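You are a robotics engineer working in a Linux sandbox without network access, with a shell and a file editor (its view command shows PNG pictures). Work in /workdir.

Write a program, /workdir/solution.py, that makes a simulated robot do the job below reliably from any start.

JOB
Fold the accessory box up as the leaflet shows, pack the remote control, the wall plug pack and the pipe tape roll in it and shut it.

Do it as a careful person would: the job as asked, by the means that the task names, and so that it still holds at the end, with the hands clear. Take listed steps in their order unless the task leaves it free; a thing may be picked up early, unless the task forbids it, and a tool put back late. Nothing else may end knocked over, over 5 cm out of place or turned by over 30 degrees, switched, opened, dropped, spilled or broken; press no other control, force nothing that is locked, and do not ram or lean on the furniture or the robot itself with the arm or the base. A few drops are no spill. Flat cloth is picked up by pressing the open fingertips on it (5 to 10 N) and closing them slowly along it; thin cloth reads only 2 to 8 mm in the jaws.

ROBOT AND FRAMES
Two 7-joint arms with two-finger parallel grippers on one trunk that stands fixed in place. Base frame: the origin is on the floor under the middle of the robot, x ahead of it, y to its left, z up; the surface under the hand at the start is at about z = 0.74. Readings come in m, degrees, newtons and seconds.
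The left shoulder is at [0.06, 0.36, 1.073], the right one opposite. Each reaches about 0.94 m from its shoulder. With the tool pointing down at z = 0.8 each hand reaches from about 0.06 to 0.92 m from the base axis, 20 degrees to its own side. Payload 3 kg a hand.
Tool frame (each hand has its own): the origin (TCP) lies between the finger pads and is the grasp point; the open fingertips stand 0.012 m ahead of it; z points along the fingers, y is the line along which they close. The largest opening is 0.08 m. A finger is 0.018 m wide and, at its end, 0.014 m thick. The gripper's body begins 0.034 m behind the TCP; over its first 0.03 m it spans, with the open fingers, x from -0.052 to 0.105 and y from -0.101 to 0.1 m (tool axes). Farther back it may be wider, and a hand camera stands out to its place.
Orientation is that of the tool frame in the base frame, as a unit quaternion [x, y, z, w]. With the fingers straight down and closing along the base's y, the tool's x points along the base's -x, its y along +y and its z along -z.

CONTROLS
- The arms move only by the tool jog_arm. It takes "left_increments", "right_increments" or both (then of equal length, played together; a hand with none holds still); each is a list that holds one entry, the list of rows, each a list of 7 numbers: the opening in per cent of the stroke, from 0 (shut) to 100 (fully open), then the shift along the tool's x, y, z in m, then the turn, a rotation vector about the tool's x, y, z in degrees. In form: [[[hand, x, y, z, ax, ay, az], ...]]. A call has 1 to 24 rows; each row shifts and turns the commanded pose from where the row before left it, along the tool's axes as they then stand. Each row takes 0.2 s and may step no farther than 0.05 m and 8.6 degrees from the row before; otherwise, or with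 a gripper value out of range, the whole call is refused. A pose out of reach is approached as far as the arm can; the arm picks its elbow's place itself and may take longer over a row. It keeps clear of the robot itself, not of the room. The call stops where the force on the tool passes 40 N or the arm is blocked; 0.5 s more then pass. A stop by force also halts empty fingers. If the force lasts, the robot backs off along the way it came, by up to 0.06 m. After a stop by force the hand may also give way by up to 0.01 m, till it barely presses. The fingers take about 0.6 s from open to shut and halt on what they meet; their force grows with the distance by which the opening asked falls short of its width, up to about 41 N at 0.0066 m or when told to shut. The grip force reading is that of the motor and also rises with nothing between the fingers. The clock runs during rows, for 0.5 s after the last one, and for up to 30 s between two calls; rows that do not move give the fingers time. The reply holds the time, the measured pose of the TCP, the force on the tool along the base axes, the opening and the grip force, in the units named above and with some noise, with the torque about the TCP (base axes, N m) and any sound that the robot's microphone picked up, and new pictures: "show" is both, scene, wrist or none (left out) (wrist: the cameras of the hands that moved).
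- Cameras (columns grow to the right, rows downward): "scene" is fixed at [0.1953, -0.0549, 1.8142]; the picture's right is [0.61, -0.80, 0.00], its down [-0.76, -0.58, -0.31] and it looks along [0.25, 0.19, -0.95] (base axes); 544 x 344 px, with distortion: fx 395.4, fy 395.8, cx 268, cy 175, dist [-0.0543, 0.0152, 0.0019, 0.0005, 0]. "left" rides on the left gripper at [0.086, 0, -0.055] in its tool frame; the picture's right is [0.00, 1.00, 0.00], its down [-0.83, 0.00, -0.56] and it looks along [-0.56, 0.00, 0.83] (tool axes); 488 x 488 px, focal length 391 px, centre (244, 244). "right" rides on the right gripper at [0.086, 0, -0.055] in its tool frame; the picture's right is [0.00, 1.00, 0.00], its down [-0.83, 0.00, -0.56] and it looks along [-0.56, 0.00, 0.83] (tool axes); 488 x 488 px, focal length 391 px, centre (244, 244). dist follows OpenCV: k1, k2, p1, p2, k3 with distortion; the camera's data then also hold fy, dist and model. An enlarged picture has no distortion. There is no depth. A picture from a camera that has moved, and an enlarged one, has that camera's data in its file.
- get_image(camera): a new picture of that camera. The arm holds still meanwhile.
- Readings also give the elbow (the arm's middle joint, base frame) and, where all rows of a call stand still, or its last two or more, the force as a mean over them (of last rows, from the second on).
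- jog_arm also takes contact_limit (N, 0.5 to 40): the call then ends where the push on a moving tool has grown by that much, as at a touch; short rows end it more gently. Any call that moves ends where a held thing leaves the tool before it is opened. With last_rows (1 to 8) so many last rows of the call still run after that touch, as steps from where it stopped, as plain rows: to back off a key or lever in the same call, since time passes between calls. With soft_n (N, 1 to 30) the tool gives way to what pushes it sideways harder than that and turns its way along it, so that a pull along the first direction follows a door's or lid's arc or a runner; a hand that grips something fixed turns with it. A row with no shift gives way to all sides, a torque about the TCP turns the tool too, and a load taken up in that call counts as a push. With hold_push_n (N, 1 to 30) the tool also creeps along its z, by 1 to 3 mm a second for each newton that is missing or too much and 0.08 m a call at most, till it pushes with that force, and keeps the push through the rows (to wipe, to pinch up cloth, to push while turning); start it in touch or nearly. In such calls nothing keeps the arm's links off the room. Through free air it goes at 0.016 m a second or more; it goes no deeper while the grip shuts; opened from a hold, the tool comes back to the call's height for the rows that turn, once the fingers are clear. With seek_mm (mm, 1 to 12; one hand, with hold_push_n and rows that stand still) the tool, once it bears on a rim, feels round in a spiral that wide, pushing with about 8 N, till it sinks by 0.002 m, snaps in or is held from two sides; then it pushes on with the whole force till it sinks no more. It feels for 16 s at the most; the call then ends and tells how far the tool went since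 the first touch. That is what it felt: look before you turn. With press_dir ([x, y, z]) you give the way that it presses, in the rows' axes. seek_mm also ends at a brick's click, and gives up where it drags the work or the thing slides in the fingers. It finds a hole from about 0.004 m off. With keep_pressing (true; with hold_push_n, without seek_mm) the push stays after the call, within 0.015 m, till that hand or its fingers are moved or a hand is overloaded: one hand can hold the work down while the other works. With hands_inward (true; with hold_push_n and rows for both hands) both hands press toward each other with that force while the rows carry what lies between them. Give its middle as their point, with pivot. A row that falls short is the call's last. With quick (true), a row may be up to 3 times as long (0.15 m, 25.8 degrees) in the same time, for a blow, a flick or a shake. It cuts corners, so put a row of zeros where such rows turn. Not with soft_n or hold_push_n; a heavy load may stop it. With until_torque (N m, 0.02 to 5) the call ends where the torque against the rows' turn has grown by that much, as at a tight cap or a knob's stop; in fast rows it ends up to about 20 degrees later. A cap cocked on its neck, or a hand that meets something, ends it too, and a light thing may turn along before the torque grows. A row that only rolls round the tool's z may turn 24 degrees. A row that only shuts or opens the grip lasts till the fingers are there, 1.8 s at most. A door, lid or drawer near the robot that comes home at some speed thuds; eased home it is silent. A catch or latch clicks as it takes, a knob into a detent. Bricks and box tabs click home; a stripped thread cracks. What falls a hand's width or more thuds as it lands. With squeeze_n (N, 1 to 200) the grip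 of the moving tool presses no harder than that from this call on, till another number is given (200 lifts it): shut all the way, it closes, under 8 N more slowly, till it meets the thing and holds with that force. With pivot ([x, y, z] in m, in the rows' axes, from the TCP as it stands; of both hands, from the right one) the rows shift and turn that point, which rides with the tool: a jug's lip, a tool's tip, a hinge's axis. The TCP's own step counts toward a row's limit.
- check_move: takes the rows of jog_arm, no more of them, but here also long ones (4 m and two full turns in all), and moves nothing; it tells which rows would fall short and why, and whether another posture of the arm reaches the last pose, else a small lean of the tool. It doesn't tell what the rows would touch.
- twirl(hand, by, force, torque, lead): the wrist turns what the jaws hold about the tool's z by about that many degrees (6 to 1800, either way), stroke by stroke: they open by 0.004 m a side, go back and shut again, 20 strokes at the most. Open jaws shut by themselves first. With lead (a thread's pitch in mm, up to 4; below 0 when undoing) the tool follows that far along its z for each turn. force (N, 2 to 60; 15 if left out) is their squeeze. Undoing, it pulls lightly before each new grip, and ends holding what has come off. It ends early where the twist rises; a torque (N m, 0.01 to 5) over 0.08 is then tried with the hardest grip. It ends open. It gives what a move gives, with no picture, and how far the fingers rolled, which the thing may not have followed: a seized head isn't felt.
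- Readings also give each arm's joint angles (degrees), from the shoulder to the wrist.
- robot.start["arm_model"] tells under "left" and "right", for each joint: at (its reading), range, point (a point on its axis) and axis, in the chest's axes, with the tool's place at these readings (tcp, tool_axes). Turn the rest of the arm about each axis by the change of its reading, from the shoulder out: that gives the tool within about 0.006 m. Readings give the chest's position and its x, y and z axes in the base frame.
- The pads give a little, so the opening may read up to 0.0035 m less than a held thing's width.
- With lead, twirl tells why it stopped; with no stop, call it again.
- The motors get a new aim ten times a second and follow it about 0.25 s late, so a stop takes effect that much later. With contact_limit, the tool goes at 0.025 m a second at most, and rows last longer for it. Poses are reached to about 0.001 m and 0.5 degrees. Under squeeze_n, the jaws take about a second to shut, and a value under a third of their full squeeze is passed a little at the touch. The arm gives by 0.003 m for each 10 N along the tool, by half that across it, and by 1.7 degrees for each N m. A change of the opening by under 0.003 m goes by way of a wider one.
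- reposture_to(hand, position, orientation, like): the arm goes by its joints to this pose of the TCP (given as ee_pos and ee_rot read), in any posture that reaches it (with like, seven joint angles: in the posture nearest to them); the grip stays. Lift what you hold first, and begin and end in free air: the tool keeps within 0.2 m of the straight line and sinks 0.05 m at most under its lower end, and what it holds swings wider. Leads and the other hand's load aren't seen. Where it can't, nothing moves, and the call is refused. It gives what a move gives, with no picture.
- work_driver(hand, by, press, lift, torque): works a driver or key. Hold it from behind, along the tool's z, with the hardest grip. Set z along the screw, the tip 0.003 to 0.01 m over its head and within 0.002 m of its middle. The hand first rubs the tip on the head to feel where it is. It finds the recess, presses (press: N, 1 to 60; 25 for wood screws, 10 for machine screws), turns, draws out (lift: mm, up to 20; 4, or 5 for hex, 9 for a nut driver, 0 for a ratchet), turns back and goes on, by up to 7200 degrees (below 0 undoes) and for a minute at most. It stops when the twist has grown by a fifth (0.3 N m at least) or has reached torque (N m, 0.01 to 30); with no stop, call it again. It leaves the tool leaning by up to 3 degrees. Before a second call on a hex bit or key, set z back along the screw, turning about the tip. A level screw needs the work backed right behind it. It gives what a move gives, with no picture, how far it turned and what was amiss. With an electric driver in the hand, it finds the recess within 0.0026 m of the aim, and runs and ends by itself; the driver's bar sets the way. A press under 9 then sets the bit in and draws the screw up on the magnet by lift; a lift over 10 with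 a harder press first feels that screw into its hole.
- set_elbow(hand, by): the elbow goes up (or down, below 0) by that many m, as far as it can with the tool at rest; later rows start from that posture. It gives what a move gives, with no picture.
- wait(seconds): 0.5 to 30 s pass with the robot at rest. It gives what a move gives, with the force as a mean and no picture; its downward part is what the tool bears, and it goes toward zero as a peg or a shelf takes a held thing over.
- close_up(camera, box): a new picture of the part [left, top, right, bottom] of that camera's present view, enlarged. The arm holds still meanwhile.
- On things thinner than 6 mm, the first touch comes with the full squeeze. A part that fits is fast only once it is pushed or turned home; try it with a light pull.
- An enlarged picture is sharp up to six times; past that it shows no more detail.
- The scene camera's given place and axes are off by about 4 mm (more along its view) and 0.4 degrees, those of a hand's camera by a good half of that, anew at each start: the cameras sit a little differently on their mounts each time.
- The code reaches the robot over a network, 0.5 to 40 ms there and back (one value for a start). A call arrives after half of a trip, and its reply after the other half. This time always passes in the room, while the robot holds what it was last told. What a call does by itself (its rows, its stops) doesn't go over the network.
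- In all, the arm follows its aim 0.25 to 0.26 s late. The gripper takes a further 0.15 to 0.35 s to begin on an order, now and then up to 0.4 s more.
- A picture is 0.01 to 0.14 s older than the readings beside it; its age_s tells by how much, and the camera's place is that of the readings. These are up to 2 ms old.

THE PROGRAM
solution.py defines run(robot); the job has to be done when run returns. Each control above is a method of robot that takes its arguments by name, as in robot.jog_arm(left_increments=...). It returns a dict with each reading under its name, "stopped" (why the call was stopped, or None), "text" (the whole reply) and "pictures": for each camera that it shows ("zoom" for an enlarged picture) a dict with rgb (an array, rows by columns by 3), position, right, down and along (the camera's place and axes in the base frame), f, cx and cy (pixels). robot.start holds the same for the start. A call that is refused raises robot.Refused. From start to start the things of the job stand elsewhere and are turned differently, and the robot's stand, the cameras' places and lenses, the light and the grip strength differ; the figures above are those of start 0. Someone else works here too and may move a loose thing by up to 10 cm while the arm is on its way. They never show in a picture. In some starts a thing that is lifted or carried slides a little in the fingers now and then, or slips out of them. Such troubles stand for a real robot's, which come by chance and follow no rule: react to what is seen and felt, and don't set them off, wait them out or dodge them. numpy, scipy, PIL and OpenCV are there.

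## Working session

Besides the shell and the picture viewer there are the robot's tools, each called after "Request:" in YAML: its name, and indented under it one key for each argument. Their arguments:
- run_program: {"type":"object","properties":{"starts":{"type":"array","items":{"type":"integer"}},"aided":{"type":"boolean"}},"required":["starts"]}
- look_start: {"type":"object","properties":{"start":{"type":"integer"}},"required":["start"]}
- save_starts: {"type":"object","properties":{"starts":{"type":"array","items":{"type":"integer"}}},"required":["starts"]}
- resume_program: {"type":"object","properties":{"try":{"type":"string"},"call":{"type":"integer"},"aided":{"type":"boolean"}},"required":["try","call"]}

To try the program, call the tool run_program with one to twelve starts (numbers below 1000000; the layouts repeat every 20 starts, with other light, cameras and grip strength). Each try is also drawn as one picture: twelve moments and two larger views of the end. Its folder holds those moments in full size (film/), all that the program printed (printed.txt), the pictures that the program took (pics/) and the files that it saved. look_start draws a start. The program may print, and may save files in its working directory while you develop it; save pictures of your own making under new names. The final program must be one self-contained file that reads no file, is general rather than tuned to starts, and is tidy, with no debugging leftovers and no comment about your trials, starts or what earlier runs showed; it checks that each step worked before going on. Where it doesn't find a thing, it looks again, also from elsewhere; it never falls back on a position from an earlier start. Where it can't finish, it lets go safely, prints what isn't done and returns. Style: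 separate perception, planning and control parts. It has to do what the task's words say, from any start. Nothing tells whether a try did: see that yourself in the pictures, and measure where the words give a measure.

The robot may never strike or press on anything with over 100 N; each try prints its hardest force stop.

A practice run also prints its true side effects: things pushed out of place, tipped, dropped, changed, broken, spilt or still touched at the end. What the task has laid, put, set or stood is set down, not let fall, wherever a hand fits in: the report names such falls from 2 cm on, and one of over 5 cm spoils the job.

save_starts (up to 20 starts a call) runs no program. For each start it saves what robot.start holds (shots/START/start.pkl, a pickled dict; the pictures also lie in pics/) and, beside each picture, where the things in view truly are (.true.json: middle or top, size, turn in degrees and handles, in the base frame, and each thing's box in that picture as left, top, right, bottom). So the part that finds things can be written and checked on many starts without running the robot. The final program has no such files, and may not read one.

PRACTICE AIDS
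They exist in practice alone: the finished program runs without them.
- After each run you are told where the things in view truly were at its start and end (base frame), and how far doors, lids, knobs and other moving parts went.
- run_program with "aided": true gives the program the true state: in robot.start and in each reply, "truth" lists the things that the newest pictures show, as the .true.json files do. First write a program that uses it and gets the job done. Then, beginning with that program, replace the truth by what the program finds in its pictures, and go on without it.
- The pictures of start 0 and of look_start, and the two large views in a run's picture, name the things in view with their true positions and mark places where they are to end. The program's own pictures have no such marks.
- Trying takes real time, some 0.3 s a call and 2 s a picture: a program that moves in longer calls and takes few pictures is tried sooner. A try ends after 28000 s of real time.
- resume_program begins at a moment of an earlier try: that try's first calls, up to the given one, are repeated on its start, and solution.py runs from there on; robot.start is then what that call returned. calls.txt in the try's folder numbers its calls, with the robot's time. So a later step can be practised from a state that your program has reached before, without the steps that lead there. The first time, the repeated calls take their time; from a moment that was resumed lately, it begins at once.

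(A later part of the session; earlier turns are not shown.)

View /workdir/pics/m.png

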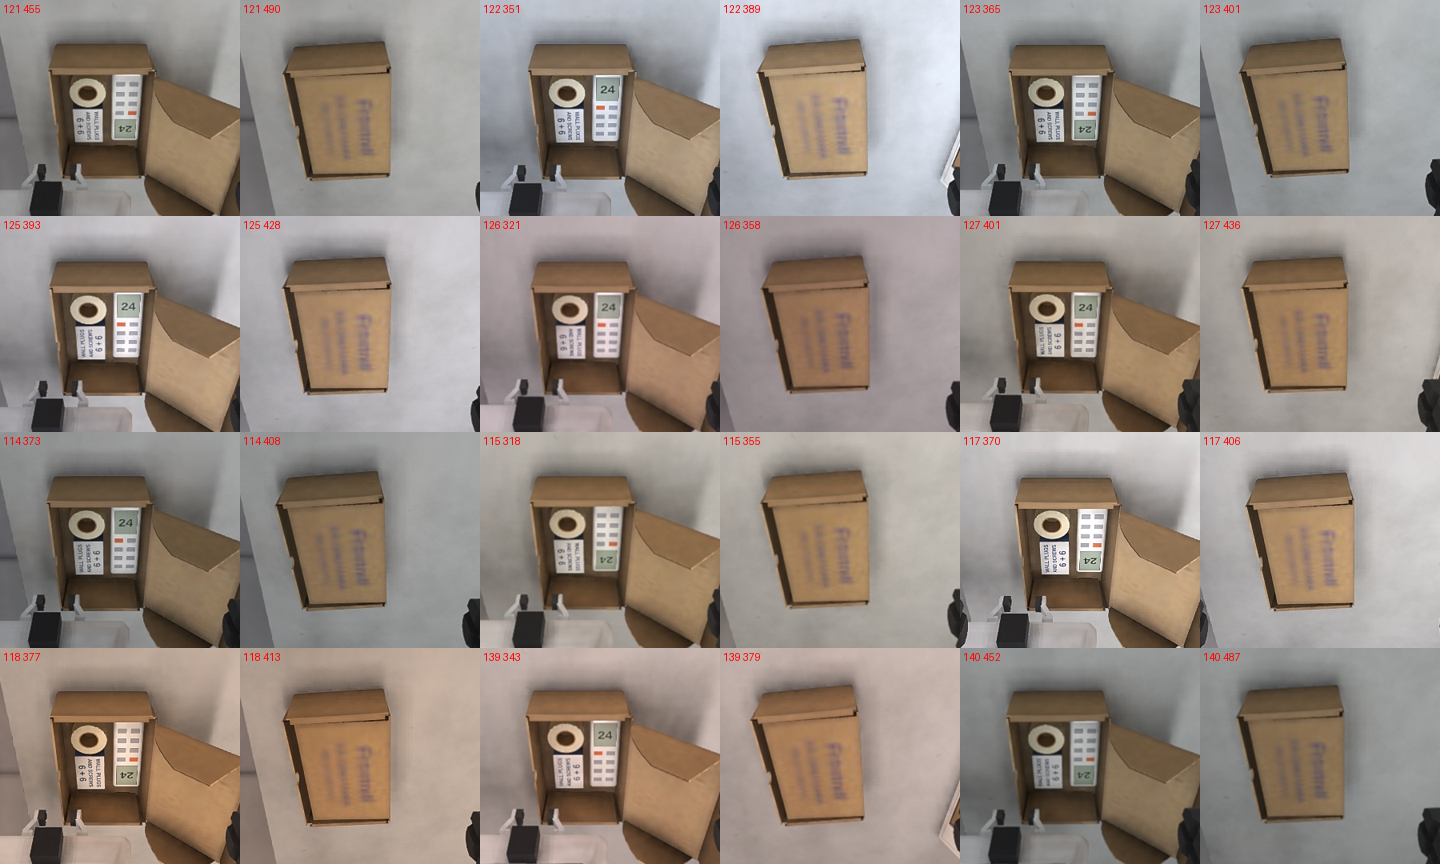

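```bash
cd /workdir; python - <<'EOF'
import re,glob
import numpy as np
for f in sorted(glob.glob('runs/04[3-8]*/log.txt')+glob.glob('runs/052*/log.txt')):
    L=open(f).read().split('\n'); seq=[]; out=[]
    for l in L:
        m=re.match(r' *\d+ +[\d.]+ (\w+):(\d+)<(\w+)',l)
        if not m: continue
        if m[1]=='pry_front_wall' or m[3]=='pry_front_wall':
            H=re.findall(r'\| ([lr]) \[([-\d.]+),([-\d.]+),([-\d.]+)\] F\[(-?\d+),(-?\d+),(-?\d+)\]',l)
            pin=[h for h in H if float(h[1])>0]; pry=[h for h in H if float(h[1])<0]
            seq.append((m[1][:3]+m[2],pin,pry,'STOPPED' in l))
        elif seq:
            pins=[s for s in seq if s[0]=='pin3']; rest=[s for s in seq if s[0] in('pry12','pry19')][:7]
            if pins and pins[-1][1]:
                u0=float(pins[-1][1][0][1])
                print(f[5:17].ljust(12),f"{pins[-1][1][0][4]},{pins[-1][1][0][5]},{pins[-1][1][0][6]}".ljust(8),' '.join(('^' if s[0]=='pry19' else '')+(f"{-int(s[2][0][4])}" if s[2] else '0')+(f"/{s[1][0][4]},{s[1][0][6]}:{float(s[1][0][1])-u0:.1f}" if s[1] else '')+('STOP' if s[3] else '') for s in rest), 'LATESTOP' if any(s[3] for s in seq) and not any(s[3] for s in rest) else '')
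            seq=[]
EOF
```

```text
043_start20/ 8,-1,24  0/8,24:-0.1 13/9,24:-0.1 18/9,23:0.0 ^16/9,23:-2.8 ^17/10,23:-2.4 ^17/10,23:-2.3 ^18/11,22:-2.3 
043_start25/ 6,1,25   0/6,25:0.0 8/6,25:0.0 18/8,24:0.5 ^14/9,24:-2.5 ^18/10,24:-2.2 ^18/10,23:-1.9 ^18/11,23:-1.8 
043_start26/ 6,0,25   6/6,25:-0.1 17/6,25:0.0 ^13/7,25:-1.8 ^16/9,24:-0.9 ^16/10,23:-0.4 ^17/10,23:-0.4 ^20/11,23:0.0 
043_start28/ 7,-1,25  6/7,25:0.0 15/7,24:0.1 17/8,24:0.1 ^15/8,24:-3.0 ^16/9,24:-2.5 ^18/9,24:-2.2 ^18/10,23:-2.1 
043_start32/ 4,0,25   2/4,26:0.0 10/5,26:0.0 15/5,25:0.0 18/6,25:0.5 ^14/7,25:-1.6 ^17/9,24:-1.5 ^18/10,24:-1.3 
043_start33/ 7,1,23   3/8,23:-0.1 9/8,23:-0.1 16/8,23:0.0 ^15/8,23:-2.0 ^16/9,23:-1.7 ^18/11,22:-0.9 ^17/12,21:-0.8 
043_start34/ 5,-1,23  6/5,23:0.0 13/6,23:0.2 16/6,22:0.4 ^1/1,3:0.3STOP 
043_start34/ 6,-2,23  0/7,23:-0.1 15/7,22:0.0 17/7,22:0.0 ^15/10,21:-0.7 ^17/11,21:0.2 ^18/12,21:0.5 ^17/12,20:0.6 
043_start35/ 6,1,24   5/7,23:0.0 15/8,23:0.0 17/9,22:0.0 ^16/10,22:-1.7 ^16/11,22:-1.6 ^17/11,21:-1.5 ^19/11,21:-1.4 
043_start37/ 6,2,24   3/6,24:0.0 9/6,24:0.0 16/7,23:0.0 ^15/8,24:-2.5 ^17/9,23:-2.1 ^16/10,22:-1.4 ^14/10,22:-1.3 
043_start38/ 6,1,24   5/6,24:0.0 15/7,23:0.0 16/7,23:0.2 18/7,23:0.7 ^15/8,23:-0.4 ^18/9,22:0.1 ^16/10,22:0.7 
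044_start41/ 6,-1,25  5/7,25:-0.1 16/7,25:0.0 ^15/7,25:-2.0 ^17/8,24:-1.6 ^18/9,24:-1.2 ^18/10,24:-1.1 ^17/10,23:-0.9 
044_start42/ 6,2,25   5/7,25:-0.1 16/7,25:0.0 18/7,24:0.1 ^12/8,25:-1.0 ^16/8,24:-0.8 ^18/9,24:0.5 ^17/9,23:0.9 
044_start43/ 5,0,24   5/5,24:0.0 16/6,23:0.0 16/6,23:0.1 17/8,23:0.7 ^15/8,23:-2.4 ^17/9,22:-2.2 ^18/12,21:-2.0 
044_start45/ 6,0,24   6/6,24:0.0 15/7,24:0.0 17/7,24:0.1 ^14/7,24:-1.9 ^17/8,23:-1.4 ^17/10,22:-0.7 ^16/10,23:-0.7 
044_start47/ 7,1,24   3/7,23:0.0 13/8,23:0.0 18/9,23:0.1 ^17/9,23:-2.2 ^17/9,23:-2.1 ^17/10,22:-1.8 ^17/10,22:-1.8 
044_start50/ 5,0,24   5/6,23:0.0 13/6,23:0.0 17/7,23:0.4 ^14/8,22:-1.3 ^18/9,22:-0.2 ^17/11,21:0.2 ^15/11,21:0.3 
044_start53/ 5,1,24   5/5,23:0.0 16/6,23:0.3 ^14/7,22:-0.9 ^16/8,23:-0.4 ^17/9,22:0.0 ^16/9,22:0.2 ^16/9,22:0.3 
044_start55/ 6,0,24   0/6,23:0.0 7/7,23:0.0 15/7,23:0.0 18/8,22:0.3 ^15/9,22:-2.5 ^17/9,22:-2.4 ^17/10,22:-2.2 
044_start58/ 6,0,24   5/6,24:-0.1 13/7,23:0.1 16/7,23:0.1 ^15/8,23:-2.4 ^16/9,22:-2.1 ^16/10,22:-1.9 ^20/11,21:-1.5 
044_start59/ 6,2,23   5/6,23:0.0 14/6,23:0.2 16/8,22:0.7 ^13/8,22:-3.1 ^18/9,21:-2.6 ^16/11,20:-2.3 ^16/11,20:-2.2 
045_start33/ 5,0,24   3/5,24:0.0 7/5,24:0.0 16/5,23:0.1 15/6,23:0.8 18/7,23:0.8 ^14/9,22:-1.5 ^16/10,22:-1.3 LATESTOP
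045_start42/ 6,1,23   5/7,23:-0.1 13/7,23:-0.1 18/8,22:0.2 ^14/8,22:-0.9 ^18/10,21:-0.2 ^17/10,22:0.0 ^18/11,21:0.3 LATESTOP
045_start55/ 6,2,24   0/6,24:0.0 8/6,24:0.0 16/7,23:0.2 18/8,23:0.4 ^15/8,23:-2.6 ^17/10,22:-2.2 ^17/10,22:-1.9 
046_start60/ 7,-1,25  6/7,24:0.0 15/7,24:0.0 18/8,24:0.2 ^15/8,24:-1.3 ^17/9,23:-0.9 ^18/10,23:-0.7 ^16/10,23:-0.6 
046_start61/ 6,0,23   3/7,23:0.1 7/8,22:0.0 16/8,22:0.2 16/8,22:0.2 18/9,21:0.5 ^15/10,21:-5.0 ^16/10,21:-4.8 LATESTOP
046_start61/ 6,-2,25  5/6,24:0.0 12/6,24:0.0 18/8,23:0.7 ^14/9,23:-1.0 ^16/9,23:-0.9 ^17/11,22:0.1 ^17/11,22:0.3 
046_start62/ 5,-2,25  5/5,25:0.0 13/7,24:0.1 18/7,24:0.1 ^15/8,24:-1.1 ^15/8,24:-0.8 ^18/10,23:0.0 ^16/10,23:0.1 
046_start63/ 6,0,24   3/6,24:0.0 15/6,24:0.2 14/6,23:0.2 17/7,24:0.3 ^13/8,21:-1.9 ^16/10,20:-1.1 ^18/11,19:-0.5 
046_start64/ 6,1,27   5/6,27:0.0 17/7,26:0.2 ^14/7,26:-1.3 ^17/8,26:-0.7 ^17/8,25:-0.5 ^17/10,25:-0.3 ^16/9,25:-0.2 
046_start65/ 5,-1,23  3/5,23:0.0 14/6,22:0.0 15/7,22:0.6 17/8,21:1.2 ^14/8,22:-2.4 ^16/8,21:-2.2 ^17/9,21:-1.9 
046_start66/ 6,-1,25  5/6,25:0.0 14/7,24:0.0 16/7,24:0.0 18/8,24:0.5 ^14/8,24:-3.7 ^15/9,24:-3.8 ^19/10,23:-2.8 
046_start67/ 5,1,25   5/5,24:0.0 15/6,24:0.2 15/7,24:0.3 17/8,23:0.9 ^14/9,23:-1.8 ^17/11,22:-1.4 ^18/12,21:-1.1 
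046_start68/ 4,1,25   0/5,25:0.1 14/5,25:0.1 16/5,25:0.3 17/6,25:0.5 ^15/7,24:-1.4 ^15/8,24:-1.1 ^18/9,23:-0.5 
046_start69/ 6,1,25   5/6,25:0.0 15/6,25:0.1 17/6,24:0.2 ^14/7,24:-1.5 ^15/8,24:-0.9 ^16/9,24:-0.3 ^17/9,24:-0.2 
046_start70/ 6,-1,23  5/5,23:0.0 14/6,23:0.1 17/7,22:0.6 ^14/7,22:-2.0 ^16/8,22:-1.4 ^16/10,21:-0.5 ^19/10,21:-0.3 
046_start71/ 6,2,24   7/6,24:-0.1 18/6,24:0.0 ^11/7,24:-2.0 ^16/8,24:-1.6 ^16/9,23:-0.9 ^19/10,23:-0.5 ^14/10,22:-0.4 
047_start72/ 5,-1,25  6/5,25:-0.1 14/6,25:0.0 18/7,24:0.3 ^14/8,24:-0.8 ^17/9,24:-0.6 ^18/10,23:-0.1 ^18/11,23:0.7 
047_start73/ 6,1,23   5/6,23:0.0 15/6,22:0.1 16/7,22:0.1 ^14/8,22:-0.8 ^17/9,21:0.0 ^17/9,22:0.2 ^15/10,21:0.9 
047_start74/ 6,-1,23  7/5,25:0.1 15/6,25:0.1 17/6,25:0.2 ^16/7,24:-0.3 ^15/8,24:-0.2 ^18/10,23:0.9 ^16/11,23:1.2 
047_start75/ 5,2,24   3/6,25:0.0 7/6,24:-0.1 16/6,23:0.2 16/7,24:0.3 ^16/8,23:-1.5 ^16/9,23:-0.8 ^18/10,22:-0.4 
047_start76/ 5,-2,25  3/5,25:-0.1 15/6,25:0.0 16/6,25:0.1 16/6,24:0.1 18/8,23:0.7 ^14/8,23:-2.9 ^17/9,23:-2.8 
047_start77/ 8,1,24   5/8,23:0.0 13/8,23:0.0 17/9,22:0.4 ^16/10,22:-1.7 ^17/10,22:-1.4 ^18/12,21:-1.0 ^17/12,21:-0.9 
047_start78/ 5,0,24   5/4,25:0.0 14/4,25:0.1 16/5,24:0.6 ^14/8,23:-2.8 ^17/9,23:-2.1 ^16/9,22:-1.8 ^19/10,22:-1.6 
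047_start79/ 5,-1,24  5/6,24:0.0 14/6,23:0.0 16/7,23:0.4 16/7,23:0.4 16/7,22:0.6 ^16/9,21:-1.2 ^15/10,22:-1.1 
047_start82/ 5,0,23   5/5,22:0.0 15/6,22:0.7 16/6,22:0.8 ^11/7,22:-0.9 ^15/8,22:-0.1 ^16/10,21:1.0 ^19/10,21:1.2 
047_start87/ 5,2,24   5/6,24:0.0 13/6,24:0.0 17/7,24:0.6 ^15/7,23:-1.9 ^16/8,23:-1.6 ^16/10,22:-0.8 ^16/10,22:-0.8 
048_start100 7,-2,25  5/7,24:0.0 12/7,24:0.0 17/7,24:0.1 ^15/8,23:-1.9 ^16/9,23:-1.8 ^15/10,23:-1.4 ^18/11,22:-1.2 
048_start101 5,1,26   6/5,26:0.0 13/5,25:0.0 18/5,25:0.0 ^14/7,25:-1.3 ^15/8,24:-1.0 ^18/10,23:-0.5 ^18/12,23:0.1 
048_start102 5,1,25   5/5,25:0.0 17/6,25:0.2 ^13/7,24:-1.1 ^16/9,25:-0.5 ^18/9,24:0.1 ^19/10,24:0.5 ^16/10,23:0.6 
048_start103 7,2,23   6/7,23:-0.1 15/8,23:0.0 17/8,22:0.1 ^15/9,22:-1.6 ^18/10,22:-0.6 ^18/11,22:-0.5 ^16/11,22:-0.3 
048_start104 7,0,23   5/7,23:0.0 16/8,23:0.0 ^15/9,22:-1.6 ^17/9,22:-1.3 ^17/10,21:-1.0 ^18/11,21:-0.9 ^17/11,21:-0.8 
048_start105 5,1,25   6/5,25:0.0 14/5,25:0.0 17/6,25:0.3 ^15/8,24:-0.9 ^16/9,24:-0.6 ^17/9,23:0.0 ^19/10,23:0.1 
048_start106 6,0,23   5/6,23:0.0 13/6,22:0.0 18/7,22:0.2 ^16/8,22:-1.2 ^16/10,21:-0.6 ^18/10,21:-0.3 ^17/11,21:0.1 
048_start107 7,1,24   3/7,24:-0.2 7/7,24:-0.2 16/8,24:-0.1 16/8,23:0.4 16/9,23:0.5 15/9,23:0.5 17/10,22:0.7 
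052_start104 6,0,27   5/7,26:0.0 15/7,26:0.0 18/7,26:0.1 ^14/8,26:-2.0 ^17/9,25:-1.5 ^17/10,25:-1.4 ^19/10,25:-1.2 
052_start108 6,-1,23  3/5,23:-0.1 12/6,23:-0.1 16/7,22:0.3 ^13/7,22:-2.2 ^16/9,22:-1.4 ^17/11,21:-0.8 ^19/11,21:-0.5 
052_start109 6,0,24   5/6,25:0.0 14/6,24:0.0 15/7,24:0.2 18/7,24:0.4 ^16/9,24:-1.4 ^18/9,23:-0.9 ^18/10,23:-0.8 
052_start110 7,-1,23  5/6,23:0.0 17/7,23:0.0 ^13/8,23:-1.5 ^16/9,22:-0.7 ^18/10,22:0.1 ^17/11,21:0.3 ^18/11,21:0.4 
052_start111 6,1,23   5/7,23:-0.1 15/7,22:0.0 18/8,22:0.1 ^12/7,22:-2.2 ^17/10,23:-1.1 ^18/10,23:-0.7 ^18/11,23:-0.5 
052_start112 7,0,25   5/7,25:0.1 14/8,25:0.1 17/8,24:0.1 ^16/9,24:-1.3 ^18/9,24:-1.1 ^18/10,24:-1.0 ^19/10,24:-0.6 
052_start113 6,1,26   3/6,26:0.0 13/6,25:0.1 19/7,24:0.6 ^14/8,25:-3.1 ^14/7,25:-3.0 ^17/9,24:-2.6 ^17/10,23:-2.0 
052_start116 7,2,24   3/7,24:0.0 14/7,23:0.0 19/8,23:0.2 ^16/9,23:-1.0 ^17/9,23:-0.7 ^17/10,23:-0.4 ^19/11,22:-0.1 
052_start119 6,1,23   5/6,23:0.0 14/6,23:0.0 16/6,23:0.2 17/7,23:0.2 ^16/8,22:-1.0 ^17/9,22:-0.5 ^16/10,24:-0.3 
052_start120 7,0,27   3/7,27:-0.1 12/7,27:0.0 18/7,26:0.1 ^16/8,26:-3.3 ^16/9,26:-3.1 ^17/9,26:-2.9 ^17/9,25:-2.8 
052_start124 6,-1,24  3/6,24:0.0 7/6,23:0.0 16/7,23:0.5 ^15/9,22:-1.4 ^16/9,22:-1.3 ^17/10,22:-0.9 ^17/10,21:-0.8 
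052_start63/ 5,-1,24  0/5,24:0.0 14/6,24:0.0 14/6,24:0.0 0/0,2:1.0STOP 
052_start63/ 5,0,24   7/5,24:0.0 14/6,24:0.0 18/6,23:0.4 ^0/1,1:-1.9STOP 
052_start63/ 6,0,24   7/6,24:0.0 15/8,22:0.3 16/9,22:0.4 19/9,22:0.4 ^18/10,21:-0.9 ^15/11,22:-0.7 ^17/11,22:-0.6 
```

```bash
cd /workdir && cmp solution.py dev/sol_053_final.py && echo same && wc -l solution.py && python -c "import ast;ast.parse(open('solution.py').read());print('parses')" && grep -nE "truth|open\(|pickle|\.save\(|imwrite|start [0-9]|run [0-9]|TODO|debug" solution.py; ls runs | tail -14
```

```text
same
1899 solution.py
parses
052_start124
052_start63
053_start114
053_start115
053_start117
053_start118
053_start121
053_start122
053_start123
053_start125
053_start126
053_start127
053_start139
053_start140
```

```bash
cd /workdir && for d in runs/053_*; do echo "== $d"; cat $d/printed.txt | tail -5; done
```

```text
== runs/053_start114
The box is folded, packed and shut.
== runs/053_start115
The box is folded, packed and shut.
== runs/053_start117
The box is folded, packed and shut.
== runs/053_start118
The box is folded, packed and shut.
== runs/053_start121
The box is folded, packed and shut.
== runs/053_start122
The box is folded, packed and shut.
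== runs/053_start123
The box is folded, packed and shut.
== runs/053_start125
The box is folded, packed and shut.
== runs/053_start126
The box is folded, packed and shut.
== runs/053_start127
The box is folded, packed and shut.
== runs/053_start139
The box is folded, packed and shut.
== runs/053_start140
The box is folded, packed and shut.
```

```bash
cd /workdir && ls runs | sed 's/_start.*//' | uniq -c | tail -18; ls runs/053_start140; for d in runs/04[0-5]_* runs/04[89]_* runs/05[01]_*; do echo "== $d: $(head -c 150 $d/calls.txt | head -1) | $(tail -1 $d/printed.txt | cut -c1-140)"; done
```

```text
      1 036
      1 037
      1 038
      1 039
      4 040
      8 041
      6 042
     10 043
     10 044
      3 045
     12 046
     10 047
      8 048
      1 049
      1 050
      1 051
     12 052
     12 053
calls.txt
film
film.png
pics
printed.txt
solution.py
== runs/040_start24: 1 1.2 s reposture_to |  68 113.2 look:3<fold_front_wall:20 
== runs/040_start31: 1 2.0 s reposture_to |  81 128.9 look:3<fold_front_wall:20 
== runs/040_start36: 1 2.3 s reposture_to |  57  82.8  box[4,0,1]y0 | r [46.7,29.0,8.8] F[-1,-1,1] o0.1 q15,28,13,138,82,33,24
== runs/040_start39: 1 1.8 s reposture_to |  48  82.0 look:3<fold_front_wall:20 
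== runs/041_start0: 1 1.6 s reposture_to | !!! ENDED 183 Stopped('stopped in row 5 (left hand): the force on the tool passed its limit at 40 N (the readings are from after the stop); 
== runs/041_start10: 1 1.8 s reposture_to | !!! ENDED 295 KeyError('accessory box') ['run:1301', 'run:1219', 'shut_lid:1195', 'look:793', 'fit_box:172', 'dev_box:152']
== runs/041_start16: 1 2.1 s reposture_to | !!! ENDED 51 Stopped('stopped in row 19 (left hand): the force on the tool passed its limit at 40 N (the readings are from after the stop); 
== runs/041_start2: 1 1.7 s reposture_to | !!! ENDED 310 KeyError('accessory box') ['run:1301', 'run:1219', 'shut_lid:1195', 'look:793', 'fit_box:172', 'dev_box:152']
== runs/041_start3: 1 1.6 s reposture_to | !!! ENDED 135 Stopped('stopped in row 3 (right hand): the force on the tool passed its limit at 40 N (the readings are from after the stop);
== runs/041_start4: 1 2.0 s reposture_to | !!! ENDED 18 Stopped('stopped in row 5 (right hand): the force on the tool passed its limit at 40 N (the readings are from after the stop); 
== runs/041_start5: 1 2.1 s reposture_to | !!! ENDED 41 Stopped('stopped in row 19 (right hand): the force on the tool passed its limit at 40 N (the readings are from after the stop);
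== runs/041_start7: 1 1.6 s reposture_to | 
== runs/042_start23: 1 1.5 s reposture_to | The box is folded, packed and shut.
== runs/042_start29: 1 1.9 s reposture_to | The box is folded, packed and shut.
== runs/042_start31: 1 2.0 s reposture_to | The box is folded, packed and shut.
== runs/042_start36: 1 2.3 s reposture_to | The box is folded, packed and shut.
== runs/042_start39: 1 1.8 s reposture_to | Gave up bringing the lid forward: the lid stands at -12 degrees. Not done: bringing the lid forward, shutting the lid.
== runs/042_start44: 1 1.7 s reposture_to | The box is folded, packed and shut.
== runs/043_start20: 1 1.6 s reposture_to | The box is folded, packed and shut.
== runs/043_start25: 1 2.2 s reposture_to | The box is folded, packed and shut.
== runs/043_start26: 1 2.4 s reposture_to | The box is folded, packed and shut.
== runs/043_start28: 1 1.8 s reposture_to | The box is folded, packed and shut.
== runs/043_start32: 1 1.2 s reposture_to | The box is folded, packed and shut.
== runs/043_start33: 1 2.2 s reposture_to | Gave up folding the back wall: stopped in row 5 (left hand): the force on the tool passed its limit at 41 N (the readings are from after the
== runs/043_start34: 1 2.2 s reposture_to | The box is folded, packed and shut.
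== runs/043_start35: 1 1.8 s reposture_to | The box is folded, packed and shut.
== runs/043_start37: 1 2.7 s reposture_to | The box is folded, packed and shut.
== runs/043_start38: 1 1.6 s reposture_to | The box is folded, packed and shut.
== runs/044_start41: 1 2.1 s reposture_to | The box is folded, packed and shut.
== runs/044_start42: 1 1.7 s reposture_to | Gave up locking the other side wall: stopped in row 5 (right hand): the force on the tool passed its limit at 45 N (the readings are from af
== runs/044_start43: 1 1.6 s reposture_to | The box is folded, packed and shut.
== runs/044_start45: 1 1.9 s reposture_to | The box is folded, packed and shut.
== runs/044_start47: 1 1.5 s reposture_to | The box is folded, packed and shut.
== runs/044_start50: 1 1.7 s reposture_to | The box is folded, packed and shut.
== runs/044_start53: 1 1.9 s reposture_to | The box is folded, packed and shut.
== runs/044_start55: 1 2.0 s reposture_to | Gave up folding the back wall: the box is not seen. Not done: folding the back wall, folding in the first two ears, folding in the other two
== runs/044_start58: 1 2.0 s reposture_to | The box is folded, packed and shut.
== runs/044_start59: 1 1.8 s reposture_to | The box is folded, packed and shut.
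== runs/045_start33: 1 2.4 s reposture_to | The box is folded, packed and shut.
== runs/045_start42: 1 1.7 s reposture_to | The box is folded, packed and shut.
== runs/045_start55: 1 2.0 s reposture_to | The box is folded, packed and shut.
== runs/048_start100: 1 1.4 s reposture_to | Gave up bringing the lid forward: stopped in row 4 (right hand): the force on the tool passed its limit at 42 N (the readings are from after
== runs/048_start101: 1 2.2 s reposture_to | The box is folded, packed and shut.
== runs/048_start102: 1 1.8 s reposture_to | The box is folded, packed and shut.
== runs/048_start103: 1 2.2 s reposture_to | The box is folded, packed and shut.
== runs/048_start104: 1 1.3 s reposture_to | Gave up folding in the first two ears: the left hand fell short of its aim. Not done: folding in the first two ears, folding in the other tw
== runs/048_start105: 1 2.1 s reposture_to | !!! ENDED 402 KeyError('left') ['pack:1790', 'look_into_box:1807', 'dev_item:2013', 'find_item:467', 'views:437', '__init__:244']
== runs/048_start106: 1 2.0 s reposture_to | The box is folded, packed and shut.
== runs/048_start107: 1 1.8 s reposture_to | !!! ENDED 410 KeyError('left') ['pack:1790', 'look_into_box:1807', 'dev_item:2013', 'find_item:467', 'views:437', '__init__:244']
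== runs/049_start104: 1 1.3 s reposture_to | [-105.4, -22.1, 155.1, 146.0, 58.1, 15.5, -94.8] [0.1431, -0.1877, 1.3405] [0.3831, -0.0718, 0.7829] [-0.4, -0.5, 3.9] 0.0025 None 227.9 
== runs/050_start104: 1 1.3 s reposture_to | <run_path>.Stopped: stopped in row 22 (right hand): the force on the tool passed its limit at 49 N (the readings are from after the stop); t
== runs/051_start104: 1 1.3 s reposture_to | <run_path>.Stopped: stopped in row 1 (right hand): the force on the tool passed its limit at 44 N (the readings are from after the stop); th
```

```bash
cd /workdir && for d in runs/046_* runs/047_* runs/052_*; do echo "== $d: $(tail -1 $d/printed.txt | cut -c1-140)"; done; for d in runs/053_*; do echo "$d $(grep -ciE 'stop' $d/calls.txt)"; done; head -5 runs/053_start140/calls.txt
```

```text
== runs/046_start60: The box is folded, packed and shut.
== runs/046_start61: The box is folded, packed and shut.
== runs/046_start62: The box is folded, packed and shut.
== runs/046_start63: The box is folded, packed and shut.
== runs/046_start64: The box is folded, packed and shut.
== runs/046_start65: The box is folded, packed and shut.
== runs/046_start66: The box is folded, packed and shut.
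== runs/046_start67: The box is folded, packed and shut.
== runs/046_start68: The box is folded, packed and shut.
== runs/046_start69: The box is folded, packed and shut.
== runs/046_start70: The box is folded, packed and shut.
== runs/046_start71: The box is folded, packed and shut.
== runs/047_start72: The box is folded, packed and shut.
== runs/047_start73: The box is folded, packed and shut.
== runs/047_start74: The box is folded, packed and shut.
== runs/047_start75: The box is folded, packed and shut.
== runs/047_start76: The box is folded, packed and shut.
== runs/047_start77: The box is folded, packed and shut.
== runs/047_start78: The box is folded, packed and shut.
== runs/047_start79: The box is folded, packed and shut.
== runs/047_start82: Gave up packing the pipe tape roll: the pipe tape roll could not be picked up. Not done: packing the pipe tape roll, bringing the lid forwar
== runs/047_start87: The box is folded, packed and shut.
== runs/052_start104: The box is folded, packed and shut.
== runs/052_start108: The box is folded, packed and shut.
== runs/052_start109: The box is folded, packed and shut.
== runs/052_start110: The box is folded, packed and shut.
== runs/052_start111: The box is folded, packed and shut.
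== runs/052_start112: The box is folded, packed and shut.
== runs/052_start113: The box is folded, packed and shut.
== runs/052_start116: The box is folded, packed and shut.
== runs/052_start119: The box is folded, packed and shut.
== runs/052_start120: The box is folded, packed and shut.
== runs/052_start124: The box is folded, packed and shut.
== runs/052_start63: The box is folded, packed and shut.
runs/053_start114 0
runs/053_start115 0
runs/053_start117 0
runs/053_start118 0
runs/053_start121 0
runs/053_start122 0
runs/053_start123 0
runs/053_start125 0
runs/053_start126 0
runs/053_start127 0
runs/053_start139 0
runs/053_start140 0
1 1.7 s reposture_to
2 3.5 s reposture_to
3 4.2 s jog_arm
4 5.1 s jog_arm
5 8.0 s reposture_to
```

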